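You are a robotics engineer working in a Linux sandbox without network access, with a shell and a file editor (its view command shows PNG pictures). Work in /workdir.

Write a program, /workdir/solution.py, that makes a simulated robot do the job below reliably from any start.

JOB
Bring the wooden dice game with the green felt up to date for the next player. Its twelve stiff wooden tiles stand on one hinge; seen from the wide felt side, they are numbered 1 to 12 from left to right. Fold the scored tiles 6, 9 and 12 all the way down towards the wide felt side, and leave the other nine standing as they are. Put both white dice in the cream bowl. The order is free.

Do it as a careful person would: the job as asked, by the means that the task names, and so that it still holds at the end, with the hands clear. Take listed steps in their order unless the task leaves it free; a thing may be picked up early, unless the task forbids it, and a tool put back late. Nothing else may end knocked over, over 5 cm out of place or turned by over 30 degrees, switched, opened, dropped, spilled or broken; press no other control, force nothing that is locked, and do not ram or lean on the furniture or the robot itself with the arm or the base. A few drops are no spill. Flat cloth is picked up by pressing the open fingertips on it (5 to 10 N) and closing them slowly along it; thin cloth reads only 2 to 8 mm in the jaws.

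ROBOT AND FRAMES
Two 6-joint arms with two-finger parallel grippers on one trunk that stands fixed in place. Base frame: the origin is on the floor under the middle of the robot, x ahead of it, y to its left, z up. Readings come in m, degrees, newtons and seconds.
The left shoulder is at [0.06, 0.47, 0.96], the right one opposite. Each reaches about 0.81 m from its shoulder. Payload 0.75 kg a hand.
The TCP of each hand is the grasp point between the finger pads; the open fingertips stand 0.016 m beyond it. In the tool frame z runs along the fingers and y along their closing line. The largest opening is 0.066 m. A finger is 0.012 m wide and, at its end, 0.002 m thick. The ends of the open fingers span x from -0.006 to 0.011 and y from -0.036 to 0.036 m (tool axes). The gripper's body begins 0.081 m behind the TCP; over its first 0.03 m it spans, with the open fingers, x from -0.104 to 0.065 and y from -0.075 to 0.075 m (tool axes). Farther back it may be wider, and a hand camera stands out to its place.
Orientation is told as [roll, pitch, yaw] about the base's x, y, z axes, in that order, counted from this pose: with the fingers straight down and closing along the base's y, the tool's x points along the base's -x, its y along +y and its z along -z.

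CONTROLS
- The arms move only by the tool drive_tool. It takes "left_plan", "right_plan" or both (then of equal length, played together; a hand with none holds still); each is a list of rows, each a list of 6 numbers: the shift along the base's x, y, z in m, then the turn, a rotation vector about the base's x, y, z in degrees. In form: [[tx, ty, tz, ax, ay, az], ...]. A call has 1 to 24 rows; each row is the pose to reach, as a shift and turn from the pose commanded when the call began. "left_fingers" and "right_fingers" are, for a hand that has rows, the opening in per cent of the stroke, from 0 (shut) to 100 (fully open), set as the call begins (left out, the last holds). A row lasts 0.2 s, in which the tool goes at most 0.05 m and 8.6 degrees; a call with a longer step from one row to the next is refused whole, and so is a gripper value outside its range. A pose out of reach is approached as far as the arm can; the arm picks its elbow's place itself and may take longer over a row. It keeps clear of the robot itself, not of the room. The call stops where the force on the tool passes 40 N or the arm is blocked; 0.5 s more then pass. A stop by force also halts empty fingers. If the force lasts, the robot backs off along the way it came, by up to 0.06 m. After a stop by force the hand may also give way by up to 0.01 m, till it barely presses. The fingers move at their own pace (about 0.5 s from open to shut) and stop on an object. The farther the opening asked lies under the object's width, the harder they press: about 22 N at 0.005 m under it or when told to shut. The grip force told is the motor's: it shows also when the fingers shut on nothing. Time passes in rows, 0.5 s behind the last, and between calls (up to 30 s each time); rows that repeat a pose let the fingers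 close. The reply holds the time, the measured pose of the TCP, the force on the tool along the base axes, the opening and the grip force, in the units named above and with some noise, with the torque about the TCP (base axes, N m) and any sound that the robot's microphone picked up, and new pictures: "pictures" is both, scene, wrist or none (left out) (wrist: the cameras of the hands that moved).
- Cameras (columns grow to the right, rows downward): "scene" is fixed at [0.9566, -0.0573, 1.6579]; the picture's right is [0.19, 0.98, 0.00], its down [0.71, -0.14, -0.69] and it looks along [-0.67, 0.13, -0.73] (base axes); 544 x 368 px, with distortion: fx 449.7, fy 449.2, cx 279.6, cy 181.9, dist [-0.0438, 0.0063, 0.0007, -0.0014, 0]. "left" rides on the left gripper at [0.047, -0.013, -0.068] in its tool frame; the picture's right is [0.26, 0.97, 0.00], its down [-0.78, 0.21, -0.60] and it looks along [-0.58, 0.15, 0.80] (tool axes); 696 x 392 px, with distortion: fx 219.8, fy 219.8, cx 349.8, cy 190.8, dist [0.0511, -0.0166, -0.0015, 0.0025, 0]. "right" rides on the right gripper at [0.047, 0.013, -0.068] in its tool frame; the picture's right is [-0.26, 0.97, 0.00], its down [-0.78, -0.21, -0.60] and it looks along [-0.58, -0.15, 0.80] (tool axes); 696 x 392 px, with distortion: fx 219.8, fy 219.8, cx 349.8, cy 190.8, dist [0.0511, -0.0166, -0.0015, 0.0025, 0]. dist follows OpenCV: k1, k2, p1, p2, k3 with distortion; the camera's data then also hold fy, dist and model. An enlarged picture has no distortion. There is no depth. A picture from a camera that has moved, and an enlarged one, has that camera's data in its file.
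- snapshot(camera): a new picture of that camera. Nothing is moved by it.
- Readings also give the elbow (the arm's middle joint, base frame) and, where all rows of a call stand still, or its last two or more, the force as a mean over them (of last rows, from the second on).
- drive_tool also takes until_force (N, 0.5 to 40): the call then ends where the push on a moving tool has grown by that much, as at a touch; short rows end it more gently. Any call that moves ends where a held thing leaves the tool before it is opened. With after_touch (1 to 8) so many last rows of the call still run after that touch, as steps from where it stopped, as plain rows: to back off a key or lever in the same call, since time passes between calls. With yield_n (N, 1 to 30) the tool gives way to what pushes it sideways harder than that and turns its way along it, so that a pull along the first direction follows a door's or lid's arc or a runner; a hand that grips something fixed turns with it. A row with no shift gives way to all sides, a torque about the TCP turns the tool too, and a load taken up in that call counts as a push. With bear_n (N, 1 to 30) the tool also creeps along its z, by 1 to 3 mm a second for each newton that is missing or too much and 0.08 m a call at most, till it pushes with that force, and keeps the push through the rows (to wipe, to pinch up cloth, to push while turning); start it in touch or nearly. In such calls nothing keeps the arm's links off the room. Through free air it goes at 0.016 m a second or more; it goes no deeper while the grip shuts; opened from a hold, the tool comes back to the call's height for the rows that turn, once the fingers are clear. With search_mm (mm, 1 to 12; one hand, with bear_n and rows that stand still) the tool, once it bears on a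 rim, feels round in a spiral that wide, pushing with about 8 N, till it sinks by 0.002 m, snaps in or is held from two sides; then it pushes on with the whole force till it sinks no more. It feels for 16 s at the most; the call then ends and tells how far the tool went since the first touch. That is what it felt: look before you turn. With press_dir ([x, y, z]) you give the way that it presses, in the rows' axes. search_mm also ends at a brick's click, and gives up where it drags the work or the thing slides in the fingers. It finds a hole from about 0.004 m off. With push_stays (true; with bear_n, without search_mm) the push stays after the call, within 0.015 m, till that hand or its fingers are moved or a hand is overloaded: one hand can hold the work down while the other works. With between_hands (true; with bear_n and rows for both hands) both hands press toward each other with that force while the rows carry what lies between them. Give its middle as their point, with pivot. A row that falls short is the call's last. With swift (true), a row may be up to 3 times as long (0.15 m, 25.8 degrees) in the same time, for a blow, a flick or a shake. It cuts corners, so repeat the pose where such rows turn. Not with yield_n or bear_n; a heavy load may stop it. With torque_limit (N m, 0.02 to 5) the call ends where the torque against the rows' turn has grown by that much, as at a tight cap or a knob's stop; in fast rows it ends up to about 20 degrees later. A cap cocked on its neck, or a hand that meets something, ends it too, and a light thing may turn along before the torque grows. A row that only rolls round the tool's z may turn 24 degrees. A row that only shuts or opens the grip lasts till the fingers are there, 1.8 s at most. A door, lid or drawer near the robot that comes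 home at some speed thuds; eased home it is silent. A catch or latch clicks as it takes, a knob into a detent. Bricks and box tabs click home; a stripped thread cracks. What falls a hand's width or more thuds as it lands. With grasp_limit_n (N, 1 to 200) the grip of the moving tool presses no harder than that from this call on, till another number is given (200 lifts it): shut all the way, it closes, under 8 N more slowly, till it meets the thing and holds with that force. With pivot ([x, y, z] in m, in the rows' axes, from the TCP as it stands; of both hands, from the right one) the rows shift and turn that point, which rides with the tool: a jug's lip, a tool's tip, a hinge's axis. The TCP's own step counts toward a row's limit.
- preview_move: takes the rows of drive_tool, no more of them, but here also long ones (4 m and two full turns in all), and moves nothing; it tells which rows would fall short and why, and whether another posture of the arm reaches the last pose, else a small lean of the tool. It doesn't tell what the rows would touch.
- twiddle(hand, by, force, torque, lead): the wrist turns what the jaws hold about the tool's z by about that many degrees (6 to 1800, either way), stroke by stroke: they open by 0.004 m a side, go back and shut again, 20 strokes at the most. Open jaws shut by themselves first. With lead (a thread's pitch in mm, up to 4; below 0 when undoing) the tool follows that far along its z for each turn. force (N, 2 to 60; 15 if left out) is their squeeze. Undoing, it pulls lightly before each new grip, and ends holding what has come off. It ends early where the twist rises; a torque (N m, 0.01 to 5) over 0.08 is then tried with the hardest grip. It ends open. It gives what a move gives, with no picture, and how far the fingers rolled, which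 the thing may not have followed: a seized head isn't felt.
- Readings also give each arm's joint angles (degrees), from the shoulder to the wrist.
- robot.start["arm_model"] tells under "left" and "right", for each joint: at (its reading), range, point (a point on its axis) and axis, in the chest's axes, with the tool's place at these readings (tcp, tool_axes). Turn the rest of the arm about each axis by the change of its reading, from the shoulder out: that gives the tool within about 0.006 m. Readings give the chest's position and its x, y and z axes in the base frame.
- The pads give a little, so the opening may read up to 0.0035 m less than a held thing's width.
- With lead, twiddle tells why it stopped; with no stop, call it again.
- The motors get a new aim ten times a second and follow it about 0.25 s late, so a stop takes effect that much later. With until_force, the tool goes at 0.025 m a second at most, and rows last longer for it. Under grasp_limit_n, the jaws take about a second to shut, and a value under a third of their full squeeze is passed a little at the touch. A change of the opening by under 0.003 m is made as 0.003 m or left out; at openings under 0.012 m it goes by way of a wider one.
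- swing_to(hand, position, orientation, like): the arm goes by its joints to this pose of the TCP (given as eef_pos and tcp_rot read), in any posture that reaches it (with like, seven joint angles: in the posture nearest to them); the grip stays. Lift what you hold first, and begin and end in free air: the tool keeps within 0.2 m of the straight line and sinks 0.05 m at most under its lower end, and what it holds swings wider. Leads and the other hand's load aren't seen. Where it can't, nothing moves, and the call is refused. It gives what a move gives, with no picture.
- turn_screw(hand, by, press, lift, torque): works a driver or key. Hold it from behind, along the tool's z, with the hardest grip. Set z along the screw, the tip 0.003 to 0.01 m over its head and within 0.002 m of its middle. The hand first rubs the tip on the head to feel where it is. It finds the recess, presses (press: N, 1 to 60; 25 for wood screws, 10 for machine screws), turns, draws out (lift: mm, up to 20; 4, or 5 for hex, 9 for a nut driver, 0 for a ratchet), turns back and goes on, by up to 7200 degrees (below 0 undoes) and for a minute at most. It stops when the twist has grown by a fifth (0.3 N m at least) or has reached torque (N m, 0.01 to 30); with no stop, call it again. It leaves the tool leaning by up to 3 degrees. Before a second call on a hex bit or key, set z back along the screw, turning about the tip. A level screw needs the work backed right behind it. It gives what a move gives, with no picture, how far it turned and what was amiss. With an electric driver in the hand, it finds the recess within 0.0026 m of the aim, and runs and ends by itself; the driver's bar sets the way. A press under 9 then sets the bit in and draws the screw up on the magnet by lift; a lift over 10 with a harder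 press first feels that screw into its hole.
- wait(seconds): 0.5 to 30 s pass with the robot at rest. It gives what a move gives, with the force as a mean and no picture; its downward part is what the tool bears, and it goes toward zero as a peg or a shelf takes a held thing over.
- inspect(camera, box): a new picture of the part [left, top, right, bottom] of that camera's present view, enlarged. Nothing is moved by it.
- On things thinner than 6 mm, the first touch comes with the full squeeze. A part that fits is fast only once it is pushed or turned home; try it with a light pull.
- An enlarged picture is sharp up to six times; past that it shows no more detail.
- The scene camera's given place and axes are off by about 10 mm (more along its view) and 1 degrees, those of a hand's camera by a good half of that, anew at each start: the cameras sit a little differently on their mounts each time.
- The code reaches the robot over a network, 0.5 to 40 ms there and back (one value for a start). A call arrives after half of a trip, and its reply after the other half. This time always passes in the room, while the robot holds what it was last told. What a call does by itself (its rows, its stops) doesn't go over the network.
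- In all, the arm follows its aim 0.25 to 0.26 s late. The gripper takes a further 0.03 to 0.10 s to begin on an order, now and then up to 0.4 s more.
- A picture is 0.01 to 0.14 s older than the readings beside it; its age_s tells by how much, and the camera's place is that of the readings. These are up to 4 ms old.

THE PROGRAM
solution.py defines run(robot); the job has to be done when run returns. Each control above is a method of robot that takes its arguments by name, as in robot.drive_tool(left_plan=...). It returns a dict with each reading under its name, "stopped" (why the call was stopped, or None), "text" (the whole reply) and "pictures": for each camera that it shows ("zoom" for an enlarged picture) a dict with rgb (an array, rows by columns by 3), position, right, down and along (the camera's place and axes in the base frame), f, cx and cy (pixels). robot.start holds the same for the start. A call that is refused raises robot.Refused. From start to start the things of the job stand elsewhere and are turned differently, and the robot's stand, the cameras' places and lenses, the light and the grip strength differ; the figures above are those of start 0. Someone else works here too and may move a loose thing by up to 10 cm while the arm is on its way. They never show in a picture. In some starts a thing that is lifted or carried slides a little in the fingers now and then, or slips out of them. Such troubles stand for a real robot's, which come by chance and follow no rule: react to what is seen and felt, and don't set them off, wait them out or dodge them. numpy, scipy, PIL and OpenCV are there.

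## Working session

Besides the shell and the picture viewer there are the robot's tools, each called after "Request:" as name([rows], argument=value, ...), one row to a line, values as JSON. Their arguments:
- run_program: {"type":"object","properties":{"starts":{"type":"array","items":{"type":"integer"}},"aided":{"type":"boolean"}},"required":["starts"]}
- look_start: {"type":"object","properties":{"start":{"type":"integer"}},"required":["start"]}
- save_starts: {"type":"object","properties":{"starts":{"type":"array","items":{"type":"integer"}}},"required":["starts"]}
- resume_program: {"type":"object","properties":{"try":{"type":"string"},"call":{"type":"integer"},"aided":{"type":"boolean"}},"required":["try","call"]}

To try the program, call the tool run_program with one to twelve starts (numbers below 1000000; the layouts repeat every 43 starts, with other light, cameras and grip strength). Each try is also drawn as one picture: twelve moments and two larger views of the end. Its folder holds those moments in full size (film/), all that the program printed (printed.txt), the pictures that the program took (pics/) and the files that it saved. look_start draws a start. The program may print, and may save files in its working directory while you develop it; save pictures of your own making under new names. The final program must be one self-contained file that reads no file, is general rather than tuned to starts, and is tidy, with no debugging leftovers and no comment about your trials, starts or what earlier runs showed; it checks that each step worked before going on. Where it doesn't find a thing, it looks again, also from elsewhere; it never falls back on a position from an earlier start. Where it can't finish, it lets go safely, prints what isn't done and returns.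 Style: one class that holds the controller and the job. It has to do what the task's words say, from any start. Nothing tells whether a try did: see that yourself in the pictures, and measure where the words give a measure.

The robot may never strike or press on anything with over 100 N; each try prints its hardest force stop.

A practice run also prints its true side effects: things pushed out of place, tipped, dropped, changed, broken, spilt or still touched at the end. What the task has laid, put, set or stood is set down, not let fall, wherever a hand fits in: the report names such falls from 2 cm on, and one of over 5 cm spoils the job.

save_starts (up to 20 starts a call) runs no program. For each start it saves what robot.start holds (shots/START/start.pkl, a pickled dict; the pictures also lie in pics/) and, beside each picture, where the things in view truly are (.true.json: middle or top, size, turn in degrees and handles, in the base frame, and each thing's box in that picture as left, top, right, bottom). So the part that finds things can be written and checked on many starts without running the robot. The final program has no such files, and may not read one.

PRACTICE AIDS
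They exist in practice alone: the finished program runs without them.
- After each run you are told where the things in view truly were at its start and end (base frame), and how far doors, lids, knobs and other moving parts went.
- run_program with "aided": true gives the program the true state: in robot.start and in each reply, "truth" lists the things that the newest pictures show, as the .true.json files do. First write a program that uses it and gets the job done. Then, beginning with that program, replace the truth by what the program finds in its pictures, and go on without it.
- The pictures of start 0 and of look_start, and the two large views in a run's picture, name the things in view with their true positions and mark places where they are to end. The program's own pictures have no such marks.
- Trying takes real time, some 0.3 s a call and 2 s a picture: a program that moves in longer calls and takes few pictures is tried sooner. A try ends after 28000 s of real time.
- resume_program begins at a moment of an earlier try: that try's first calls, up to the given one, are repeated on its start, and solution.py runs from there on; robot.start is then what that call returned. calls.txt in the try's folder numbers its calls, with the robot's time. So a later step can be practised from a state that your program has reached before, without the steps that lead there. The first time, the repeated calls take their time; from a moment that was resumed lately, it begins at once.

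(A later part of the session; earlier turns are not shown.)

```bash
cd /workdir && sed -n 420,820p core.py
```

```text
    over_felt = meets_felt(eye, directions, {})
    directions = directions[over_felt]
    rows, columns = rows[over_felt], columns[over_felt]
    wood = view.green < 0.1
    wood &= view.rgb[..., 0] > 0.3 * np.median(view.rgb[rows, columns, 0][wood[rows, columns]])
    covered = 2 * cv2.blur(wood.astype(np.float32), (3, 3))[rows, columns] - 1
    choices = np.arange(0, FOLDED_DEG + 1, 2.5)
    found = {}
    for number in 2 * sorted(angles):
        hinge = tile_frame(number, 0)[0]
        if abs(eye[1] - hinge[1]) > 4.5 * TILE_PITCH:
            continue
        near = hits_box(eye - hinge, directions, np.array([-0.021, -0.012, -0.014]), np.array([0.045, 0.012, 0.045]))
        others = {n: a for n, a in {**angles, **found}.items() if n != number}
        near[near] = meets_felt(eye, directions[near], others)
        hit = np.array([hits_tile(eye, directions[near], number, angle) for angle in choices])
        score = hit @ covered[near]
        best = np.argmax(score)
        rivals = np.abs(choices - choices[best]) >= 20
        found.pop(number, None)
        if (score[best] - score[rivals] >= 20 + 0.3 * (hit[rivals] != hit[best]).sum(1)).all():
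            found[number] = choices[best]
    return found


def dark_spots(view, region):
    """The middles of the small dark marks within a mask."""
    size = 2 * int(view.rgb.shape[0] / 30) + 1
    bright = view.rgb.max(2)
    ground = cv2.morphologyEx(bright, cv2.MORPH_CLOSE, np.ones((size, size), np.uint8))
    count, _, stats, middles = cv2.connectedComponentsWithStats(((bright < 0.6 * ground) & region).astype(np.uint8))
    return middles[1:][stats[1:, cv2.CC_STAT_AREA] >= 3]


def polygon_mask(view, points):
    mask = np.zeros(view.rgb.shape[:2], np.uint8)
    if len(points):
        corners = np.clip(project(view, points), -4000, 4000).round().astype(np.int32)
        cv2.fillConvexPoly(mask, cv2.convexHull(corners), 1)
    return mask > 0


# ---------------------------------------------------------------- the job

class DiceGameJob:
    def __init__(self, robot):
        self.robot = robot
        self.state = robot.start
        self.arm = {}
        for hand in HANDS:
            model = robot.start["arm_model"][hand]
            shoulder, elbow, wrist = (np.array(model["point"][k]) for k in (1, 3, 5))
            self.arm[hand] = SimpleNamespace(
                model=model, lead=np.zeros(len(JOINT_PLAY)), shoulder=shoulder + robot.start["chest position"],
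                span=np.linalg.norm(elbow - shoulder) + np.linalg.norm(wrist - elbow),
                hand_length=np.linalg.norm(np.array(model["tcp"]) - wrist) + TIP[2],
                wrist_limit=np.radians(model["range"][5][1]),
                camera_place=CAMERA_PLACE[hand], camera_axes=CAMERA_AXES[hand],
                bias=np.eye(3), holding=False)
        self.counter = COUNTER_GUESS
        self.game = None
        self.angles = {number: 0.0 for number in range(1, 13)}
        self.unchecked = set(self.angles)
        self.doubtful = set()
        self.bowl = None
        self.bowl_known = False
        self.dice = []
        self.pick_places = []
        self.last_held = None
        self.placed = 0

    # ------------------------------------------------------------ moving

    def pose(self, hand):
        """The fingertip's place and the tool's axes, the latter with the measured bias."""
        read = Rotation.from_euler("xyz", self.state[hand + "_tcp_rot"], degrees=True).as_matrix() @ STRAIGHT_DOWN
        return self.state[hand + "_eef_pos"] + read @ TIP, self.arm[hand].bias @ read

    def opening(self, hand):
        return self.state[hand + "_opening"]

    def drive(self, hand, rows, **options):
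        self.state = self.robot.drive_tool(**{hand + "_plan": [list(map(float, row)) for row in rows]}, **options)
        if self.arm[hand].holding:
            self.last_held = self.pose(hand)[0]
            if self.opening(hand) < DIE_HALF:
                self.arm[hand].holding = False
                raise RuntimeError("the die slipped out of the fingers")
        return self.state["stopped"]

    def grip(self, hand, opening):
        if abs(self.opening(hand) - opening) > 0.002:
            self.drive(hand, np.zeros((4, 6)), **{hand + "_fingers": 100 * opening / STROKE})

    def steer(self, hand, shift, spin, count):
        """Go a straight way in so many rows, with the command leading each joint by its play."""
        arm = self.arm[hand]
        angles = np.radians(self.state[hand + "_joint angles"])
        tcp, rot, _ = kinematics(arm.model, angles)
        commanded, commanded_rot, _ = kinematics(arm.model, angles + arm.lead)
        play = (JOINT_PLAY + PLAY_PER_METRE * apart(self.pose(hand)[0] + shift, arm.shoulder)) / 2
        rows = []
        for share in np.arange(1, min(count, 24) + 1) / count:
            step = joint_angles(arm.model, tcp + share * shift, turn(share * spin) @ rot, angles) - angles
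            angles = angles + step
            arm.lead = np.clip(arm.lead + np.clip(PLAY_RATE * step, -play, play), -play, play)
            place, axes, _ = kinematics(arm.model, angles + arm.lead)
            rows.append(np.r_[place - commanded, np.degrees(turn_of(axes @ commanded_rot.T))])
        return self.drive(hand, rows)

    def move(self, hand, tip, rot, within=0.006, tries=6, step=0.02):
        """Bring the fingertip to a place, adding what the soft joints fall short by; gives the miss."""
        bias, stops = self.arm[hand].bias, 0
        for _ in range(tries):
            now, now_rot = self.pose(hand)
            spin = turn_of(bias.T @ rot @ now_rot.T @ bias)
            if np.linalg.norm(tip - now) < within and np.linalg.norm(spin) < 0.045:
                break
            shift = tip - now - (rot - now_rot) @ TIP
            count = int(max(np.linalg.norm(shift) / step, np.linalg.norm(spin) / 0.08, 1)) + 1
            if self.steer(hand, shift, spin, count):
                stops += 1
                if stops > 1:
                    raise RuntimeError("the %s arm was stopped: %s" % (hand, self.state["stopped"]))
        return np.linalg.norm(tip - self.pose(hand)[0])

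    def above(self, tip, rot, height=TRAVEL_HEIGHT):
        """The point back along the fingers that lies at a height over the counter."""
        return tip + rot[:, 2] * (self.counter + height - tip[2]) / rot[2, 2]

    def rise(self, hand):
        tip, rot = self.pose(hand)
        if tip[2] < self.counter + TRAVEL_HEIGHT - 0.02:
            goal = self.above(tip, rot)
            while self.strain(hand, goal, rot) > 10 and apart(goal, tip) < 0.15:
                goal = goal - 0.005 * flat(self.azimuth(hand, goal))
            if self.move(hand, goal, rot, within=0.01) > 0.025:
                raise RuntimeError("the %s hand does not come up" % hand)

    def travel(self, hand, tip, rot):
        """Go to a pose above the things, with the other hand out of the way."""
        other = HANDS[1 - HANDS.index(hand)]
        if apart(self.pose(other)[0], tip) < 0.4 and apart(self.pose(other)[0], self.rest(other)) > 0.05:
            self.park(other)
        self.rise(hand)
        self.move(hand, tip, rot)

    def rest(self, hand):
        return self.arm[hand].shoulder * [1, 1, 0] + [0.24, 0, self.robot.start[hand + "_eef_pos"][2] - TIP[2]]

    def park(self, hand):
        self.rise(hand)
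        self.move(hand, self.rest(hand), STRAIGHT_DOWN, within=0.015)

    # ------------------------------------------------------------ planning

    def azimuth(self, hand, point):
        return bearing(point - self.arm[hand].shoulder)

    def nearer_hand(self, point):
        return min(HANDS, key=lambda hand: apart(point, self.arm[hand].shoulder) + 0.2 * apart(point, self.pose(hand)[0]))

    def strain(self, hand, tips, rot):
        """A cost that grows as the arm nears its full stretch or the wrist its stop."""
        arm = self.arm[hand]
        fingers = rot[..., 2] @ arm.bias
        wrist = tips - arm.hand_length * fingers - arm.shoulder
        span = np.linalg.norm(wrist, axis=-1)
        pitch = np.arcsin(wrist[..., 2] / span) - np.arccos(np.minimum(span / arm.span, 1))
        forearm = unit(wrist * [1, 1, 0]) * np.cos(pitch)[..., None] + np.sin(pitch)[..., None] * UP
        bend = np.arccos(np.clip((forearm * fingers).sum(-1), -1, 1))
        return (np.maximum(span - (arm.span - 0.04), 0) / 0.02) ** 2 \
            + (np.maximum(span - (arm.span - 0.008), 0) / 0.001) ** 2 \
            + np.degrees(np.maximum(bend - (arm.wrist_limit - 0.08), 0)) ** 2

    def clearance(self, points, tile=None):
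        """How far points are from the counter, the game (but for one tile) and the bowl."""
        gap = points[..., 2] - self.counter
        if self.game is not None:
            local = (points - self.game.origin) @ self.game.rot
            section = np.stack([box_distance(local[..., :2], -GAME_HALF, GAME_HALF), local[..., 2]], -1)
            gap = np.minimum(gap, box_distance(section, np.array([-1.0, 0]), np.array([0, FELT_HEIGHT])))
            gap = np.minimum(gap, box_distance(section, np.array([-0.012, 0]), np.array([0, WALL_HEIGHT + WALL_ROUND])))
            if gap.min() < 0.06:
                for number, angle in self.angles.items():
                    if number != tile:
                        hinge, axes = tile_frame(number, angle)
                        gap = np.minimum(gap, box_distance((local - hinge) @ axes, TILE_LOW, TILE_HIGH))
        if self.bowl is not None:
            section = np.stack([apart(points, self.bowl), points[..., 2] - self.bowl[2]], -1)
            wall = np.min([np.linalg.norm(section - a - (b - a) * np.clip(
                (section - a) @ (b - a) / ((b - a) @ (b - a)), 0, 1)[..., None], axis=-1)
                for a, b in zip(BOWL_WALL[:-1], BOWL_WALL[1:])], axis=0)
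            under = section[..., 1] < np.interp(section[..., 0], *BOWL_WALL.T, right=-1)
            gap = np.minimum(gap, np.where(under, wall - 0.008, wall))
        return gap

    def cheapest(self, hand, options, opening, tile=None, avoid=()):
        """Of options (cost, tool axes, fingertip path), the best in reach and clear of things."""
        body = hand_points(hand, opening)
        best = SimpleNamespace(cost=np.inf)
        costs, rots, paths = (np.array(part) for part in zip(*options))
        costs = costs + self.strain(hand, paths, rots[:, None]).max(1)
        order = np.argsort(costs)
        for cost, rot, path in zip(costs[order], rots[order], paths[order]):
            if cost >= best.cost:
                break
            points = path[:, None] + body @ rot.T
            gap = self.clearance(points, tile).min()
            for point in avoid:
                gap = min(gap, np.linalg.norm(points - point, axis=-1).min() - 0.012)
            cost += (max(0.009 - gap, 0) / 0.003) ** 2 + (max(0.002 - gap, 0) / 0.001) ** 2
            if cost < best.cost:
                best = SimpleNamespace(cost=cost, rot=rot, path=path, gap=gap, hand=hand)
        return best

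    def approach(self, tip, rot):
        """The straight way in along the fingers, from the travel height to a point."""
        return np.array([self.above(tip, rot), tip - 0.04 * rot[:, 2], tip - 0.02 * rot[:, 2], tip])

    def look_from(self, hand, tip, heading=None):
        """Hold the fingertip near a point, as upright as the arm allows."""
        toward = self.azimuth(hand, tip)
        heading = toward if heading is None else heading
        options = [(self.strain(hand, spot, rot) + (tilt / 12) ** 2 + (back / 0.02) ** 2, spot, rot)
                   for tilt in range(0, 45, 4) for rot in [leaning(heading, tilt, toward)]
                   for back in np.arange(0, 0.4, 0.02) for spot in [tip - back * flat(toward)]]
        self.travel(hand, *min(options, key=lambda option: option[0])[1:])

    # ------------------------------------------------------------ seeing

    def make_view(self, camera, picture):
        """A picture with its camera's best known place, and the images that edges are sought in."""
        red, green, blue = np.moveaxis(cv2.GaussianBlur(picture["rgb"].astype(np.float32), (0, 0), 0.7), -1, 0)
        axes = np.array([picture["right"], picture["down"], picture["along"]]).T
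        view = SimpleNamespace(
            camera=camera, rgb=picture["rgb"], pos=np.array(picture["position"], float),
            rot=Rotation.from_matrix(axes).as_matrix(), centre=np.array([picture["cx"], picture["cy"]]),
            focal=np.array([picture["f"], picture.get("fy", picture["f"])]),
            dist=np.array(picture.get("dist", np.zeros(5)), float), hidden=np.zeros(red.shape, bool),
            green=(green - red) / (green + red + 20), light=np.log(red + green + 60),
            white=(blue + 10) / (np.maximum(red, green) + 10), blue=blue / 255)
        view.pivot = view.pos
        if camera in HANDS:
            arm = self.arm[camera]
            read = view.rot @ CAMERA_AXES[camera].T
            view.pivot = view.pos + read @ (TIP - CAMERA_PLACE[camera])
            view.bias, view.tool = arm.bias, arm.bias @ read
            view.tcp = view.pivot - view.tool @ TIP
            view.pos, view.rot = view.tcp + view.tool @ arm.camera_place, view.tool @ arm.camera_axes
            held = [TIP + np.array(list(np.ndindex(2, 2, 2))) * 0.03 - 0.015] if arm.holding else []
            for hull in finger_hulls(self.opening(camera)) + held:
                view.hidden |= polygon_mask(view, view.tcp + hull @ view.tool.T)
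        return view

    def look(self, camera):
        return self.make_view(camera, self.robot.snapshot(camera=camera)["pictures"][camera])

    def zoom(self, view, point, radius):
        """An enlarged picture of what lies within a radius of a point."""
        size = np.array(view.rgb.shape[1::-1])
        half = size / 2 * np.clip(2 * radius * pixels_per_metre(view, point) / size[1], 1 / 6, 0.98)
        middle = np.clip(project(view, point), half, size - half)
        box = [int(value) for value in np.r_[middle - half, middle + half]]
        return self.make_view(view.camera, self.robot.inspect(camera=view.camera, box=box)["pictures"]["zoom"])

    def calibrate(self, hand):
        """Find how the camera sits on its mount, from the open fingers in its picture."""
        arm = self.arm[hand]
        self.grip(hand, STROKE)
        for aside in (0.2, 0.05, 0.3, None):
            view = self.look(hand)
            outline = finger_outline(self.opening(hand))
            points, normals, image, least = outline(view, view.tcp, view.tool)[0]
            span = np.arange(-0.0195, 0.02, 0.0013)
            shifts = np.stack(np.meshgrid(span, span, span), -1).reshape(-1, 3)
            shift = best_shift(view, (points[::2], normals[::2], image, least), shifts, 2.5)[0]
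            fit = fit_edges(view, view.tcp + shift, view.tool, outline, (8, 6, 4, 3, 2, 2),
                            [0.02] * 3 + [1e-6] + [0.01] * 3, pivot=view.pos)
            if fit.share > 0.85:
                tcp, tool = fit.seen
                arm.camera_place, arm.camera_axes = (view.pos - tcp) @ tool, tool.T @ view.rot
                return
            if aside:
                self.look_from(hand, np.array([0.4, SIDE[hand] * aside, self.counter + 0.16]))
        raise RuntimeError("the %s camera does not show its fingers clearly" % hand)

    def straighten(self, view, fit):
        """Things stand upright, so the lean that a fit shows is the hand's own."""
        if view.camera in HANDS:
            arm = self.arm[view.camera]
            arm.bias = turn(-fit.skew * [1, 1, 0]) @ view.bias

    def viewpoints(self, near=None):
        """Pictures from one place after another, those closest to a point first."""
        yield self.look("scene")
        spots = [np.array([x, y, self.counter + 0.21]) for x in (0.30, 0.42) for y in (-0.08, 0.12, -0.28, 0.32, -0.48)]
        if near is not None:
            spots.sort(key=lambda spot: apart(spot, near))
        for spot in spots:
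            hand = self.nearer_hand(spot)
            self.look_from(hand, spot, self.azimuth(hand, spot) / 3)
            self.grip(hand, STROKE)
            yield self.look(hand)

    def felt_middle(self, view):
        """The middle of the largest green patch on the counter, if it can be the felt."""
        height = self.counter + FELT_HEIGHT
        plan = from_above(view, np.minimum(view.green, 0.6 - view.white + view.green), height) > 0.12
        count, _, stats, middles = cv2.connectedComponentsWithStats(plan.astype(np.uint8))
        if count < 2 or stats[1:, cv2.CC_STAT_AREA].max() * CELL ** 2 < 0.012:
            return None
        column, row = middles[1 + np.argmax(stats[1:, cv2.CC_STAT_AREA])].astype(int)
        return np.r_[GRID[row, column], self.counter]

    def match_game(self, view, middle):
        """The game's rough place: the turn and shift at which its felt matches the green best."""
        plan = np.nan_to_num(np.sign(from_above(view, view.green, self.counter + FELT_HEIGHT) - 0.1))[::2, ::2]
        half = 56
        plan = np.pad(plan, half)
        span = np.arange(-half, half + 1) * 2 * CELL
        spots = np.stack(np.meshgrid(span, span, [FELT_HEIGHT], indexing="ij"), -1).reshape(-1, 3)
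        matches = []
        for yaw in np.radians(np.arange(0, 360, 5)):
            rot = turn(yaw * UP)
            local, eye = spots @ rot, (view.pos - middle) @ rot
            inside = (np.abs(local[:, :2]) < GAME_HALF + 0.015).all(1)
            pattern = np.zeros(len(spots), np.float32)
            pattern[inside] = 2.0 * meets_felt(eye, local[inside] - eye, self.angles) - 1
            score = cv2.matchTemplate(plan, pattern.reshape(len(span), -1), cv2.TM_CCORR)
            row, column = np.unravel_index(np.argmax(score), score.shape)
            matches.append((score.max(), np.r_[GRID[2 * row, 2 * column], self.counter], rot))
        return max(matches, key=lambda match: match[0])[1:]

    def fit_game(self, view, origin, rot, radii):
        """Measure the game in a hand's picture; gives its place as that camera sees it, or None."""
        spread = [0.02, 0.02, 0.008, 0.05] + [0.04, 0.04, 1e-6]
        fits = []
        for aside in (0, -0.012, 0.012):
            rough = fit_edges(view, origin + aside * rot[:, 1], rot, game_outline(self.angles, False), radii, spread)
            fits.append(fit_edges(view, *rough.seen, game_outline(self.angles, True), (6, 4, 3, 2, 2), spread))
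            if fits[-1].share > 0.8:
                break
        fit = max(fits, key=lambda fit: fit.share)
        if fit.share < 0.6 or fit.count < 80:
            return None
        at, axes = fit.seen
        level = turn(np.cross(axes[:, 2], UP))
        self.game = SimpleNamespace(origin=view.pivot + level @ (at - view.pivot), rot=level @ axes)
        self.arm[view.camera].bias = level @ view.bias
        return fit.seen

    def find_game(self):
        for view in self.viewpoints(self.game and self.game.origin):
            middle = self.felt_middle(view)
            if middle is None:
                continue
            hand = self.nearer_hand(middle)
            self.grip(hand, STROKE)
            for back, height in ((0.08, 0.2), (0.11, 0.24)):
                self.look_from(hand, middle + [-back, 0, height], 0.0)
                view = self.look(hand)
                closer = self.felt_middle(view)
                if closer is not None:
                    middle = closer
                    if self.fit_game(view, *self.match_game(view, middle), (24, 16, 10, 6)) is not None:
                        self.counter = self.game.origin[2]
                        return
        raise RuntimeError("the game is not found")

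    def fit_bowl(self, view, near=None):
        """Find the bowl by its rim; tells whether the picture shows it."""
        spots = pale_spots(view, self.counter + BOWL_HEIGHT, BOWL_RADIUS - 0.015, BOWL_RADIUS + 0.015, 0.02)[:6]
        span = np.arange(-0.03, 0.031, 0.003)
        shifts = np.stack(np.meshgrid(span, span, span[6:-6:2]), -1).reshape(-1, 3)
        for guess in spots if near is None else [near] + spots:
            guess = guess * [1, 1, 0] + self.counter * UP
            scale = pixels_per_metre(view, guess + BOWL_HEIGHT * UP) / 1000
            shift = best_shift(view, rim_outline(view, guess, np.eye(3))[0], shifts, max(1.5, 2 * scale))[0]
            fit = fit_edges(view, guess + shift, np.eye(3), rim_outline,
                            [max(3, int(scale * mm)) for mm in (7, 5, 3, 2, 1.5)],
                            [0.02, 0.02, 0.005, 1e-6, 0.025, 0.025, 1e-6])
            if fit.share > 0.75 and fit.count >= 45 and abs(fit.origin[2] - self.counter) < 0.02:
                self.bowl = fit.origin
                self.straighten(view, fit)
                return True
        return False

    def find_bowl(self):
        """Find the bowl and measure it from close by."""
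        for view in self.viewpoints(self.bowl if self.bowl is not None else self.game and self.game.origin):
            if self.fit_bowl(view) and any(self.bowl_views(self.nearer_hand(self.bowl))):
                self.bowl_known = True
                return
        raise RuntimeError("the bowl is not found")

    def bowl_views(self, hand):
        """Pictures from over the bowl, from different sides, in which its rim is found."""
        toward = self.azimuth(hand, self.bowl)
        for heading in toward + np.array([0, 0.6, -0.6]):
            self.look_from(hand, self.bowl + 0.13 * UP - 0.035 * flat(heading), heading)
```

```bash
cd /workdir && sed -n 820,1201p core.py
```

```text
            self.look_from(hand, self.bowl + 0.13 * UP - 0.035 * flat(heading), heading)
            self.grip(hand, STROKE)
            view = self.look(hand)
            if self.fit_bowl(view, self.bowl):
                yield view

    def fit_die(self, view, guess):
        """Enlarge a spot and fit a die there; gives the fit, or None if it is no die."""
        if not in_sight(view, guess):
            return None
        view = self.zoom(view, guess, 0.028)
        scale = pixels_per_metre(view, guess) / 1000
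        span = np.arange(-0.014, 0.0141, 0.001)
        shifts = np.stack(np.meshgrid(span, span, [0]), -1).reshape(-1, 3)
        starts = []
        for yaw in np.radians(np.arange(0, 90, 11.25)):
            shift, score = best_shift(view, die_outline(view, guess, turn(yaw * UP))[0], shifts, 1.2 * scale)
            starts.append((score, guess + shift, turn(yaw * UP)))
        depth, lean = (0.006, 0.03) if view.camera in HANDS else (0.001, 1e-6)
        fit = fit_edges(view, *max(starts, key=lambda start: start[0])[1:], die_outline,
                        [max(3, int(scale * mm)) for mm in (3, 2, 1.5, 1, 0.7, 0.5)],
                        [0.02, 0.02, depth, 0.3, lean, lean, 1e-6])
        pips = dark_spots(view, polygon_mask(view, die_outline(view, *fit.seen)[0][0]))
        if fit.share < 0.6 or fit.count < 32 or not len(pips) or abs(fit.origin[2] - self.counter - DIE_HALF) > 0.02:
            return None
        return fit

    def loose_dice(self, view, near=None):
        """A die that a picture shows outside the bowl, near a point if one is given, and its neighbour."""
        spots = pale_spots(view, self.counter + 1.4 * DIE_HALF, 0.002, 0.024, 0.08)
        spots = [spot - 0.4 * DIE_HALF * UP for spot in spots if not self.in_bowl(spot)][:8]
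        if near is not None:
            spots = [spot for spot in spots if apart(spot, near) < 0.15][:5]
            spots = sorted(spots, key=lambda spot: apart(spot, near) > 0.05) + [near]
        found = []
        for spot in spots[:6]:
            if len(found) + self.placed < DICE and all(0.014 < apart(spot, die.origin) < 0.07 for die in found):
                fit = self.fit_die(view, spot)
                if fit and not self.in_bowl(fit.origin) and all(apart(fit.origin, die.origin) > 0.012 for die in found):
                    found.append(fit)
        return found

    def in_bowl(self, point):
        return self.bowl is not None and apart(point, self.bowl) < 0.035

    def find_dice(self, near):
        """Look until a die is seen outside the bowl; tells whether one is."""
        for hand in HANDS:
            self.park(hand)
        for view in self.viewpoints(near):
            self.dice = self.loose_dice(view)
            if self.dice:
                return True
        return False

    def pips_in_bowl(self, view):
        """The places of the pips that show in the bowl."""
        view = self.zoom(view, self.bowl + 0.02 * UP, 0.05)
        floor = self.bowl + 0.025 * UP + 0.045 * flat(np.linspace(0, 2 * np.pi, 24))
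        rim = self.bowl + BOWL_HEIGHT * UP + (BOWL_RADIUS - 0.005) * flat(np.linspace(0, 2 * np.pi, 24))
        fingers = cv2.dilate(view.hidden.astype(np.uint8), np.ones((15, 15), np.uint8)) > 0
        pips = dark_spots(view, polygon_mask(view, floor) & polygon_mask(view, rim) & ~fingers)
        height = self.bowl[2] + BOWL_WALL[0, 1] + 1.5 * DIE_HALF
        return on_plane(view, pips, height) if len(pips) else np.zeros((0, 3))

    def count_in_bowl(self, hand, expected):
        """How many dice show in the bowl: the pips of two spread wider than one die."""
        count = 0
        for view in self.bowl_views(hand):
            pips = self.pips_in_bowl(view)
            if len(pips):
                count = max(count, 1 + int(apart(pips[:, None], pips).max() > 2.6 * DIE_HALF))
            if count >= expected:
                return expected
        return count

    # ------------------------------------------------------------ tiles

    def at_tile(self, number, path, aside=0.0):
        """Points (x, z) from a tile's hinge, in the base frame."""
        local = tile_frame(number, 0)[0] + np.insert(np.array(path, float), 1, aside, axis=-1)
        return self.game.origin + local @ self.game.rot.T

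    def facing(self, hand):
        """The heading across the hinge that points away from a hand's shoulder."""
        across = bearing(self.game.rot[:, 0])
        return across + np.pi * (np.cos(across - self.azimuth(hand, self.game.origin)) < 0)

    def plan_stroke(self, number, path, hands=HANDS):
        """The hand, its lean and its offset along the hinge that leave a tile's neighbours the most room."""
        corners = [hinge + axes @ np.where(corner + (1,), TILE_HIGH, TILE_LOW)
                   for other in {number - 1, number + 1} & set(self.angles)
                   for hinge, axes in [tile_frame(other, self.angles[other])] for corner in np.ndindex(2, 2)]
        corners = self.game.origin + np.array(corners) @ self.game.rot.T
        points = self.at_tile(number, path)
        dense = np.linspace(points[:-1], points[1:], 8).reshape(-1, 1, 3)
        plans = []
        for hand in hands:
            facing = self.facing(hand)
            swing = np.angle(np.exp(1j * (self.azimuth(hand, points[-1]) - facing)))
            for aside in (-0.004, -0.002, 0, 0.002, 0.004):
                shift, options = aside * self.game.rot[:, 1], []
                for tilt in range(0, 40, 2):
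                    for share in (0, 0.4, 0.8, 1.2):
                        rot = leaning(facing, tilt, facing + share * swing)
                        room = max(wedge_distance((corners - dense - shift) @ rot).min(), -0.002)
                        cost = (tilt / 20) ** 2 + (aside / 0.004) ** 2 + (max(0.011 - room, 0) / 0.003) ** 2
                        options.append((cost, rot, points + shift))
                plans.append(self.cheapest(hand, options, 0.0, tile=number))
                plans[-1].aside = aside
        return min(plans, key=lambda plan: plan.cost)

    def measure_game(self, hand):
        """Measure the game anew from where a hand is; gives the picture and the game as it shows there."""
        view = self.look(hand)
        seen = self.fit_game(view, self.game.origin, self.game.rot, (16, 10, 6))
        if seen is None:
            self.find_game()
            raise RuntimeError("the game was not where it had been seen")
        return view, *seen

    def push_tile(self, number, path, angle):
        """Set the shut fingertips at the start of a path and push a tile along it, toward an angle."""
        plan = self.plan_stroke(number, path)
        hand = plan.hand
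        if plan.cost > 45:
            raise RuntimeError("tile %d is out of reach" % number)
        self.travel(hand, self.at_tile(number, OVER_TILE[0]), plan.rot)
        self.grip(hand, 0.0)
        for stage, allowed in zip(OVER_TILE, (0.03, 0.013)):
            self.move(hand, self.at_tile(number, stage, plan.aside), plan.rot, within=0.005)
            self.measure_game(hand)
            if np.linalg.norm(self.at_tile(number, stage) - self.pose(hand)[0]) > allowed:
                raise RuntimeError("the game was not where it had been seen")
            plan = self.plan_stroke(number, path, [hand])
        if path[0][0] > 0:
            self.move(hand, self.at_tile(number, (path[0][0], OVER_TILE[-1][1]), plan.aside), plan.rot)
        self.unchecked |= {number - 1, number, number + 1} & set(self.angles)
        self.move(hand, plan.path[0], plan.rot, within=0.004, step=0.008)
        if all(self.move(hand, point, plan.rot, within=0.002, tries=1, step=0.006) < 0.006 for point in plan.path[1:]):
            self.angles[number] = angle
        lifted = self.pose(hand)[0] * [1, 1, 0] + self.at_tile(number, OVER_TILE[-1]) * UP
        self.move(hand, lifted, plan.rot, within=0.012, tries=3)

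    def view_tile(self, number):
        """Look down on a tile from one side and another; an unexpected angle has to show twice."""
        inward = 1 if number < 6 else -1
        for offset in (1.5, -1.5, 3, -3, 0):
            spot = self.at_tile(number + inward * offset, (-0.012, 0.11))
            hand = self.nearer_hand(spot)
            self.look_from(hand, spot, self.facing(hand))
            for other, angle in tile_angles(*self.measure_game(hand), self.angles).items():
                self.doubtful.discard(other)
                self.unchecked.add(other)
                if abs(angle - self.angles[other]) <= TILE_PLAY_DEG:
                    self.unchecked.remove(other)
                self.angles[other] = angle
            if number not in self.unchecked:
                return
        self.unchecked.remove(number)
        self.doubtful.add(number)

    def tiles_wrong(self):
        return [number for number in sorted(self.angles, reverse=True)
                if abs(self.angles[number] - (FOLDED_DEG if number in SCORED else 0)) > TILE_PLAY_DEG]

    def pushes_due(self):
        """Leaning tiles to stand up again, then scored ones to fold, each with its path and its angle."""
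        wrong = self.tiles_wrong()
        return [(n, RAISE_PATH, 0.0) for n in wrong if n not in SCORED and self.angles[n] < TOPPLE_DEG] + \
            [(n, FOLD_PATH if self.angles[n] < TOPPLE_DEG else PRESS_PATH, FOLDED_DEG) for n in wrong if n in SCORED]

    def tend_tiles(self):
        """Look at a tile that may have moved since it was seen, or else push the next one."""
        if self.game is None:
            self.find_game()
        elif self.unchecked:
            self.view_tile(max(self.unchecked, key=lambda number: (number in SCORED, number)))
        else:
            self.push_tile(*self.pushes_due()[0])

    # ------------------------------------------------------------ dice

    def plan_pick(self, hand, die):
        """The lean at which the jaws close on two faces of a die."""
        toward = self.azimuth(hand, die.origin)
        options = []
        for face in bearing(die.rot[:, 0]) + np.arange(4) * np.pi / 2:
            for twist in (0, -10, 10, -22, 22, 45):
                heading = face + np.radians(twist)
                if np.cos(heading - toward) > -0.2:
                    for tilt in range(0, 41, 4):
                        rot = leaning(heading, tilt, heading)
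                        cost = (tilt / 16) ** 2 + abs(twist) / 4 + 2 * (1 - np.cos(heading - toward))
                        options.append((cost, rot, self.approach(self.grasp_point(die, rot), rot)))
        others = [other.origin for other in self.dice if apart(other.origin, die.origin) > 0.012]
        return self.cheapest(hand, options, PICK_OPENING, avoid=others)

    @staticmethod
    def grasp_point(die, rot):
        return die.origin + GRASP_DEPTH * rot[:, 2]

    def plan_release(self, hand, pips=()):
        """Where in the bowl, and at what lean, to set a die down."""
        toward = self.azimuth(hand, self.bowl)
        places = []
        for radius in (0.012, 0.022, 0.032, 0.042):
            slope = np.interp(radius + DIE_HALF / 2, *BOWL_WALL.T) - BOWL_WALL[0, 1]
            for spot in self.bowl + radius * flat(toward + np.arange(8) * np.pi / 4):
                crowding = np.mean([max(0.022 - apart(spot, pip), 0) / 0.003 for pip in pips] or [0])
                places += [((radius / 0.025) ** 2 + (fall / 0.007) ** 2 + crowding ** 2,
                            spot + (BOWL_WALL[0, 1] + DIE_HALF + fall) * UP)
                           for fall in (0.005, 0.009, 0.013, 0.017, 0.023, 0.03) if fall > slope + 0.002]
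        options = [(cost + (tilt / 20) ** 2 + (twist / 30) ** 2, rot, self.approach(place + GRASP_DEPTH * rot[:, 2], rot))
                   for tilt in range(0, 45, 4) for twist in (-25, 0, 25)
                   for rot in [leaning(toward + np.radians(twist), tilt, toward)] for cost, place in places]
        return self.cheapest(hand, options, RELEASE_OPENING, avoid=pips)

    def plan_rest(self, hand, near):
        """A free place for a die toward a point; between things that stand on the counter, so never off it."""
        known = [self.bowl, *self.pick_places]
        if self.game is not None:
            known += [self.game.origin + self.game.rot[:, :2] @ (GAME_HALF * (2 * np.array(corner) - 1))
                      for corner in np.ndindex(2, 2)]
        area = cv2.convexHull(np.array(known, np.float32)[:, :2].copy())
        spots = [np.r_[spot, self.counter + DIE_HALF] for spot in GRID[::10, ::10].reshape(-1, 2)
                 if cv2.pointPolygonTest(area, tuple(spot), True) > 0.01]
        spots = [spot for spot in spots if self.clearance(spot + 0.04 * UP) > 0.035 and apart(spot, self.bowl) > 0.11]
        options = []
        for spot in spots + self.pick_places[-1:]:
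            toward = self.azimuth(hand, spot)
            for tilt in range(0, 41, 8):
                rot = leaning(toward, tilt, toward)
                cost = (tilt / 12) ** 2 + apart(spot, near) / 0.03 \
                    + 50 * any(apart(spot, die.origin) < 0.05 for die in self.dice)
                options.append((cost, rot, self.approach(spot + 0.004 * UP + GRASP_DEPTH * rot[:, 2], rot)))
        return self.cheapest(hand, options, RELEASE_OPENING)

    def pick(self, hand, die):
        """Close in on a die, looking again at every stage, and lift it."""
        plan = self.plan_pick(hand, die)
        for _ in range(4):
            self.travel(hand, plan.path[0], plan.rot)
            self.grip(hand, STROKE)
            view, before = self.look(hand), die.origin
            self.dice = self.loose_dice(view, before)
            if not self.dice:
                raise RuntimeError("the die is not where it was seen")
            die = min(self.dice, key=lambda die: apart(die.origin, before))
            self.straighten(view, die)
            plan = self.plan_pick(hand, die)
            if plan.cost > 30:
                raise RuntimeError("the %s hand cannot get at the die" % hand)
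            if apart(die.origin, before) < 0.03:
                break
        self.grip(hand, PICK_OPENING)
        self.move(hand, plan.path[0], plan.rot, within=0.01)
        for back, allowed in ((0.035, 0.012), (0.012, 0.006)):
            self.move(hand, self.grasp_point(die, plan.rot) - back * plan.rot[:, 2], plan.rot, within=0.003, step=0.015)
            seen = self.fit_die(self.look(hand), die.origin)
            if seen is None or apart(seen.origin, die.origin) > allowed:
                raise RuntimeError("the die is not where it was seen")
            die = seen
        self.move(hand, self.grasp_point(die, plan.rot), plan.rot, within=0.0015, tries=4, step=0.006)
        self.grip(hand, 0.0)
        if not DIE_HALF < self.opening(hand) < 2.5 * DIE_HALF:
            self.grip(hand, PICK_OPENING)
            raise RuntimeError("the fingers did not close on the die")
        self.arm[hand].holding = True
        self.pick_places.append(die.origin)
        self.dice = [other for other in self.dice if apart(other.origin, die.origin) > 0.012]
        self.rise(hand)

    def set_down(self, hand, tip, rot):
        if self.move(hand, tip, rot, within=0.002, tries=3, step=0.01) > 0.008:
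            raise RuntimeError("the die does not get down to its place")
        self.arm[hand].holding = False
        self.grip(hand, RELEASE_OPENING)
        self.rise(hand)

    def put_on_counter(self, hand, near):
        plan = self.plan_rest(hand, near)
        for _ in range(3):
            self.travel(hand, plan.path[0], plan.rot)
            view, before = self.look(hand), plan.path[-1]
            self.fit_bowl(view)
            self.dice += self.loose_dice(view, before)
            plan = self.plan_rest(hand, near)
            if apart(plan.path[-1], before) < 0.03:
                break
        for point in plan.path[:-1:2]:
            self.move(hand, point, plan.rot, within=0.005)
        self.set_down(hand, plan.path[-1], plan.rot)
        self.dice.append(SimpleNamespace(origin=plan.path[-1], rot=turn(bearing(plan.rot[:, 0]) * UP)))

    def put_in_bowl(self, hand):
        """Carry the die over the bowl, measure the bowl from there and set the die on a free spot."""
        plan = self.plan_release(hand)
        for _ in range(5):
            if plan.cost > 45:
                break
            self.travel(hand, plan.path[0], plan.rot)
            view, before = self.look(hand), self.bowl
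            if not self.fit_bowl(view, before):
                if not self.fit_bowl(self.look("scene")):
                    break
                plan = self.plan_release(hand)
                continue
            plan = self.plan_release(hand, self.pips_in_bowl(view))
            if apart(self.bowl, before) > 0.025 or plan.cost > 45:
                continue
            self.move(hand, plan.path[0], plan.rot, within=0.01)
            self.move(hand, self.above(plan.path[-1], plan.rot, BOWL_HEIGHT + 0.02), plan.rot, within=0.004)
            before = self.bowl
            if self.fit_bowl(self.look(hand), before) and apart(self.bowl, before) < 0.01:
                self.move(hand, plan.path[-2] + self.bowl - before, plan.rot, within=0.003, step=0.012)
                return self.set_down(hand, plan.path[-1] + self.bowl - before, plan.rot)
        self.bowl_known = False
        raise RuntimeError("no way into the bowl is found")

    def move_die(self):
        """Bring one loose die into the bowl or, if no hand reaches both, half way there."""
        if not self.bowl_known:
            self.find_bowl()
        release = {hand: self.plan_release(hand).cost for hand in HANDS}
        setter = min(HANDS, key=release.get)
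        if not self.dice and not self.find_dice(self.last_held if self.last_held is not None else self.bowl):
            self.placed = self.count_in_bowl(setter, DICE)
            if self.placed < DICE:
                raise RuntimeError("a die is not found")
            return
        cost, die, hand = min(((self.plan_pick(hand, die).cost + min(release[hand], release[setter] + 12), die, hand)
                               for die in self.dice for hand in HANDS), key=lambda choice: choice[0])
        self.pick(hand, die)
        if release[hand] > release[setter] + 12:
            self.put_on_counter(hand, self.arm[setter].shoulder)
        else:
            self.put_in_bowl(hand)
            self.last_held = None
            self.placed = self.count_in_bowl(hand, self.placed + 1)

    # ------------------------------------------------------------ the whole

    def let_go(self, hand):
        """Bring a hand clear of the things, empty."""
        self.rise(hand)
        if self.arm[hand].holding:
            self.put_on_counter(hand, self.pick_places[-1])

    def attempt(self, step, *arguments):
        """Run a step; tells whether it went through."""
        try:
            step(*arguments)
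            return True
        except (RuntimeError, self.robot.Refused) as trouble:
            print("Trouble:", trouble)
            return False

    def persist(self, step, done, tries):
        """Repeat a step until its work is done, clearing the hands after each trouble."""
        for _ in range(tries):
            if not done() and not self.attempt(step):
                for hand in HANDS:
                    any(self.attempt(self.let_go, hand) for _ in range(3))

    def run(self):
        for hand in HANDS:
            self.attempt(self.calibrate, hand)
        self.persist(self.find_game, lambda: self.game is not None, 2)
        self.persist(self.move_die, lambda: self.placed == DICE, 12)
        self.persist(self.tend_tiles, lambda: not self.pushes_due() and not self.unchecked, 28)
        for hand in HANDS:
            self.attempt(self.park, hand)
        undone = ["tile %d is not as it should be" % number for number in self.tiles_wrong()]
        undone += ["tile %d could not be checked" % number for number in sorted(self.unchecked | self.doubtful)]
        if self.placed < DICE:
            undone.append("only %d of the dice are seen in the bowl" % self.placed)
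        print("Not done: " + "; ".join(undone) if undone else "Done.")


def run(robot):
    DiceGameJob(robot).run()
```

```bash
cd /workdir && cat tail.py ed.py sm.py pv.py rv.py tb.py tb2.py ob.py
```

```text
# ======== development logging ========
import pickle as _pk, traceback as _tb, time as _time
_LOG, _TR = [], []
def _strip(r):
    r = {k: v for k, v in r.items() if k != 'text' or r.get('stopped')}
    if 'pictures' in r: r['pictures'] = {c: {k: v for k, v in p.items() if k != 'rgb'} for c, p in r['pictures'].items()}
    return r
class _Proxy:
    def __init__(s, r): s._r = r; s.start = r.start; s.Refused = r.Refused
    def __getattr__(s, n):
        f = getattr(s._r, n)
        def g(**k):
            r = f(**k); _LOG.append((n, k, _strip(r)))
            if r.get('stopped'): _t('STOPPED', r['stopped'])
            return r
        return g
def _f(a):
    if isinstance(a, np.ndarray): return str(np.round(a, 4).tolist()) if a.size <= 3 else '(%s)' % (a.shape,)
    if isinstance(a, (float, np.floating)): return '%.4g' % a
    if isinstance(a, dict): return '{' + ' '.join('%s:%s' % (k, _f(v)) for k, v in a.items()) + '}'
    if isinstance(a, SimpleNamespace):
        if hasattr(a, 'rgb'): return a.camera
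        if hasattr(a, 'share'): return 'fit(%s yaw %.0f skew %s n %d sh %.2f)' % (_f(a.origin), np.degrees(bearing(a.rot[:, 0])), np.round(np.degrees(a.skew), 1).tolist(), a.count, a.share)
        if hasattr(a, 'gap'): return 'plan(%s cost %.1f gap %.1f tilt %.0f head %.0f end %s)' % (a.hand, a.cost, a.gap * 1000, np.degrees(np.arccos(min(1, -a.rot[2, 2]))), np.degrees(bearing(-a.rot[:, 0])), _f(a.path[-1]))
    return str(a)[:90]
def _t(*a): _TR.append('%d/%d ' % (len(_LOG), sum(len(x[2].get('pictures') or ()) for x in _LOG)) + ' '.join(_f(x) for x in a))
def _wrap(name, show):
    f = getattr(DiceGameJob, name, None)
    if f is None: return
    def g(self, *a, **k):
        if show is None: _t('>>', name, *[x for x in a[:2] if not isinstance(x, tuple)])
        try: r = f(self, *a, **k)
        except Exception as e: _t('!!', name, repr(e)); raise
        if show: _t(name, *show(self, a, k, r))
        return r
    setattr(DiceGameJob, name, g)
for _n in ('find_game', 'find_bowl', 'find_dice', 'push_tile', 'view_tile', 'pick', 'put_in_bowl', 'put_on_counter', 'park', 'set_down'): _wrap(_n, None)
_wrap('count_in_bowl', lambda s, a, k, r: (a[1], '->', r))
_ta = tile_angles
def tile_angles(*a):
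    r = _ta(*a); _t('read_tiles', {n: int(v) for n, v in sorted(r.items())}); return r
_wrap('move', lambda s, a, k, r: (a[0], a[1], 'err', np.round((s.pose(a[0])[0] - a[1]) * 1000, 1), 'F', np.round(s.state[a[0] + '_contact_force'])))
_wrap('grip', lambda s, a, k, r: (a[0], a[1], s.opening(a[0])))
_wrap('fit_game', lambda s, a, k, r: (r is not None, s.game and s.game.origin, s.game and np.degrees(bearing(s.game.rot[:, 0])), 'bias', np.round(np.degrees(turn_of(s.arm[a[0].camera].bias)), 1)))
_wrap('fit_bowl', lambda s, a, k, r: (a[0], r, s.bowl))
_wrap('fit_die', lambda s, a, k, r: (a[0], a[1], r is not None))
_wrap('pips_in_bowl', lambda s, a, k, r: (np.round((r - s.bowl)[:, :2] * 1000).astype(int).tolist(),))
_wrap('cheapest', lambda s, a, k, r: (r,))
_st = DiceGameJob.steer
def _steer(s, hand, shift, spin, count):
    a = s.pose(hand)[0] + shift; r0 = s.pose(hand)[1]; r = _st(s, hand, shift, spin, count)
    if count <= 24: _t('      steer', hand[0], np.round(shift * 1000), 'miss', np.round((s.pose(hand)[0] - a - (turn(spin) @ r0 - r0) @ TIP) * 1000, 1))
    return r
DiceGameJob.steer = _steer
import copy as _cp
_VIEWS = []
_mv = DiceGameJob.make_view
def _make_view(s, camera, picture):
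    _VIEWS.append(_cp.deepcopy(dict(camera=camera, picture={k: v for k, v in picture.items() if k != 'rgb'}, state=_strip(s.state), job={k: v for k, v in vars(s).items() if k not in ('robot', 'state')})))
    return _mv(s, camera, picture)
DiceGameJob.make_view = _make_view
_fe = fit_edges
def fit_edges(view, origin, rot, outline, *a, **k):
    r = _fe(view, origin, rot, outline, *a, **k); _t('   ', outline.__qualname__[:6], r)
    if _HOOK: _HOOK(view, outline, r)
    return r
_HOOK = None
_run = run
def run(robot):
    try: _run(_Proxy(robot))
    except Exception: print(_tb.format_exc()[-700:])
    finally:
        if not getattr(robot, '__dict__', {}).get('offline'):
            _pk.dump((_strip(robot.start), _LOG), open('log.pkl', 'wb')); _pk.dump(_VIEWS, open('views.pkl', 'wb')); open('trace.txt', 'w').write('\n'.join(_TR) + '\n')
s=open('core.py').read()
def rep(a,b,n=1):
    global s
    assert s.count(a)==n,(s.count(a),a)
    s=s.replace(a,b); open('core.py','w').write(s)
def between(a,b,new):
    global s
    i=s.index(a); j=s.index(b,i); s=s[:i]+new+s[j:]; open('core.py','w').write(s)
"""one-line summaries of traces: sm.py 008"""
import sys,glob,re,numpy as np
for d in sorted(glob.glob(f'runs/{sys.argv[1]}_*'),key=lambda d:int(d.split('start')[1])):
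    L=open(d+'/trace.txt').read().splitlines()
    g=lambda p:[l for l in L if re.search(p,l)]
    F=[np.linalg.norm(eval(l.split(' F ')[1])) for l in g(' move ')]
    sh=lambda p:' '.join(l.split('sh ')[1][1:4] for l in g(p))
    last=[];
    for i,l in enumerate(L):
        if '>> set_down' in l:
            c=[x for x in L[:i] if 'cheapest' in x][-1]; last.append(re.search(r'\((\w)\w+ cost (\S+) gap (\S+) tilt (\S+)',c).groups())
    print(d[5:],L[-1].split()[0],'Fmax %.0f'%max(F),'fing',sh('finger fit'),'set',['/'.join(x) for x in last],'cnt',[l.split('count_in_bowl ')[1] for l in g(' count_in_bowl')],'views',len(g('>> view_tile')),'push',[l.split()[-1] for l in g('>> push_tile')],'failfit b%d g%d d%d'%(len(g('fit_bowl [lr].*False')),len(g('fit_game False')),len(g('fit_die .*False'))),'reads',len(g('read_tiles')))
    for l in g('!!|STOPPED')[:8]: print('     ',l[:130])
"""pv.py cols run:i,j,k [run:...]  -> v1.png of the program's pictures (numbers as in trace)"""
import glob,cv2,sys,os
from dev import *
def pics(run): return sorted((f for f in glob.glob(f'runs/{run}/pics/*.png') if not os.path.basename(f).startswith('000_')),key=lambda f:int(os.path.basename(f).split('_')[0]))
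if __name__=='__main__':
    ims=[];lab=[]
    for a in sys.argv[2:]:
        run,ix=a.split(':'); fs=pics(run)
        for i in ix.split(','): ims.append(cv2.imread(fs[int(i)-1])[...,::-1]); lab.append(run[4:]+':'+i)
    c=int(sys.argv[1]); w=min(696,1500//c); mont(ims,c,'v1.png',lab,(w,w*392//696))
import pickle,cv2,numpy as np,core,functools
from pv import pics
class R: pass
@functools.lru_cache(8)
def views(run): return pickle.load(open(f'runs/{run}/views.pkl','rb')),pics(run),pickle.load(open(f'runs/{run}/log.pkl','rb'))[0]
def view(run,i):
    import copy
    V,fs,st=views(run); v=copy.deepcopy(V[i-1]); r=R(); r.start=st; j=core.DiceGameJob(r); vars(j).update(v['job']); j.state=v['state']
    return j,j.make_view(v['camera'],dict(v['picture'],rgb=cv2.imread(fs[i-1])[...,::-1].copy()))
import sys,rv,glob,numpy as np,core,collections
from core import *
from plans import job,truth
from multiprocessing import Pool
def one(a):
    run,i,b=a; j,v=rv.view(run,i)
    if v.dist[0]==0: return None
    vis=in_sight(v,b+BOWL_HEIGHT*UP+BOWL_RADIUS*flat(np.arange(60)*np.pi/30)).mean()
    L=[]; fe=core.fit_edges
    def f(*a,**k): r=fe(*a,**k); L.append(r); return r
    core.fit_edges=f; ok=j.fit_bowl(v); core.fit_edges=fe
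    return run,i,v.camera,vis,ok,(j.bowl-b)*1000 if ok else None,L[-1].share if L else 0,len(L),apart(v.pos,b),max([r.share for r in L[:len(L)-ok] if r.count>=45] or [0])
if __name__=='__main__':
    A=[(run,i+1,job(int(run.split('start')[1])).bowl) for run in sys.argv[1:] for i in range(len(rv.views(run)[0]))]
    Rs=[r for r in Pool(2).map(one,A) if r]
    print(len(Rs),'found',sum(r[4] for r in Rs),'worst rejected',sorted(round(r[9],2) for r in Rs)[-8:])
    for r in Rs:
        if (r[4] and np.linalg.norm(r[5][:2])>(25 if r[2]!='scene' else 45)) or (not r[4] and r[3]>.6 and (r[8]<.3 or r[2]=='scene')): print(r[0],r[1],r[2],'vis %.2f'%r[3],r[4],None if r[5] is None else r[5].round(),'sh %.2f n%d dist %.2f rej %.2f'%r[6:])
import sys,rv,glob,numpy as np,core,collections
from core import *
from plans import job,truth
from multiprocessing import Pool
def one(a):
    run,i,b=a; j,v=rv.view(run,i)
    if v.dist[0]==0: return []
    L=[]; fe=core.fit_edges
    def f(*a,**k):
        r=fe(*a,**k); L.append(SimpleNamespace(**vars(r))); r.share=0; return r
    core.fit_edges=f; j.fit_bowl(v,b); core.fit_edges=fe
    out=[]
    for r in L:
        if r.count<40 or r.share<.6: continue
        P=r.seen[0]+BOWL_HEIGHT*UP+np.vstack([k*flat(np.arange(16)*np.pi/8) for k in (.02,.04,.055)]); P=P[in_sight(v,P)]
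        if not len(P): continue
        px=project(v,P)
        out.append((run,i,v.camera,apart(r.origin,b)*1000,r.share,r.count,np.percentile(sample(v.white,px),20),np.percentile(sample(v.blue,px),20),(r.origin[2]-j.counter)*1000,np.degrees(np.linalg.norm(r.skew)),apart(v.pos,b)))
    return out
if __name__=='__main__':
    A=[(run,i+1,job(int(run.split('start')[1])).bowl) for run in sys.argv[1:] for i in range(len(rv.views(run)[0]))]
    Rs=sum(Pool(2).map(one,A),[])
    T=np.array([r[3:] for r in Rs if r[3]<(22 if r[2]!='scene' else 60)])
    np.set_printoptions(precision=2,suppress=True,linewidth=200)
    print(len(T),'dist share count white blue z skew'); print(np.percentile(T,[0,5,25,50,100],axis=0))
    for r in Rs:
        if r[3]>=(22 if r[2]!='scene' else 60): print(r[:3],np.array(r[3:]))
import sys,rv,cv2,numpy as np,json
from core import *
from dev import mont
from plans import job
ims=[];lab=[]
for a in sys.argv[1:]:
    run,i=a.split(':'); j,v=rv.view(run,int(i)); b=job(int(run.split('start')[1])).bowl
    im=np.repeat((v.blue*255).astype(np.uint8)[...,None],3,2)
    ok=j.fit_bowl(v,j.bowl)
    for o,col in ((b,(255,0,0)),)+(((j.bowl,(0,255,0)),) if ok else ()):
        for p in project(v,o+BOWL_HEIGHT*UP+BOWL_RADIUS*flat(np.arange(60)*np.pi/30)).round().astype(int): cv2.circle(im,tuple(p),1,col,-1)
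    ims.append(im[:240,130:560]); lab.append(a[4:]); print(a,ok,np.degrees(turn_of(v.bias)).round(1))
mont(ims,3,'v1.png',lab,(500,279))
```

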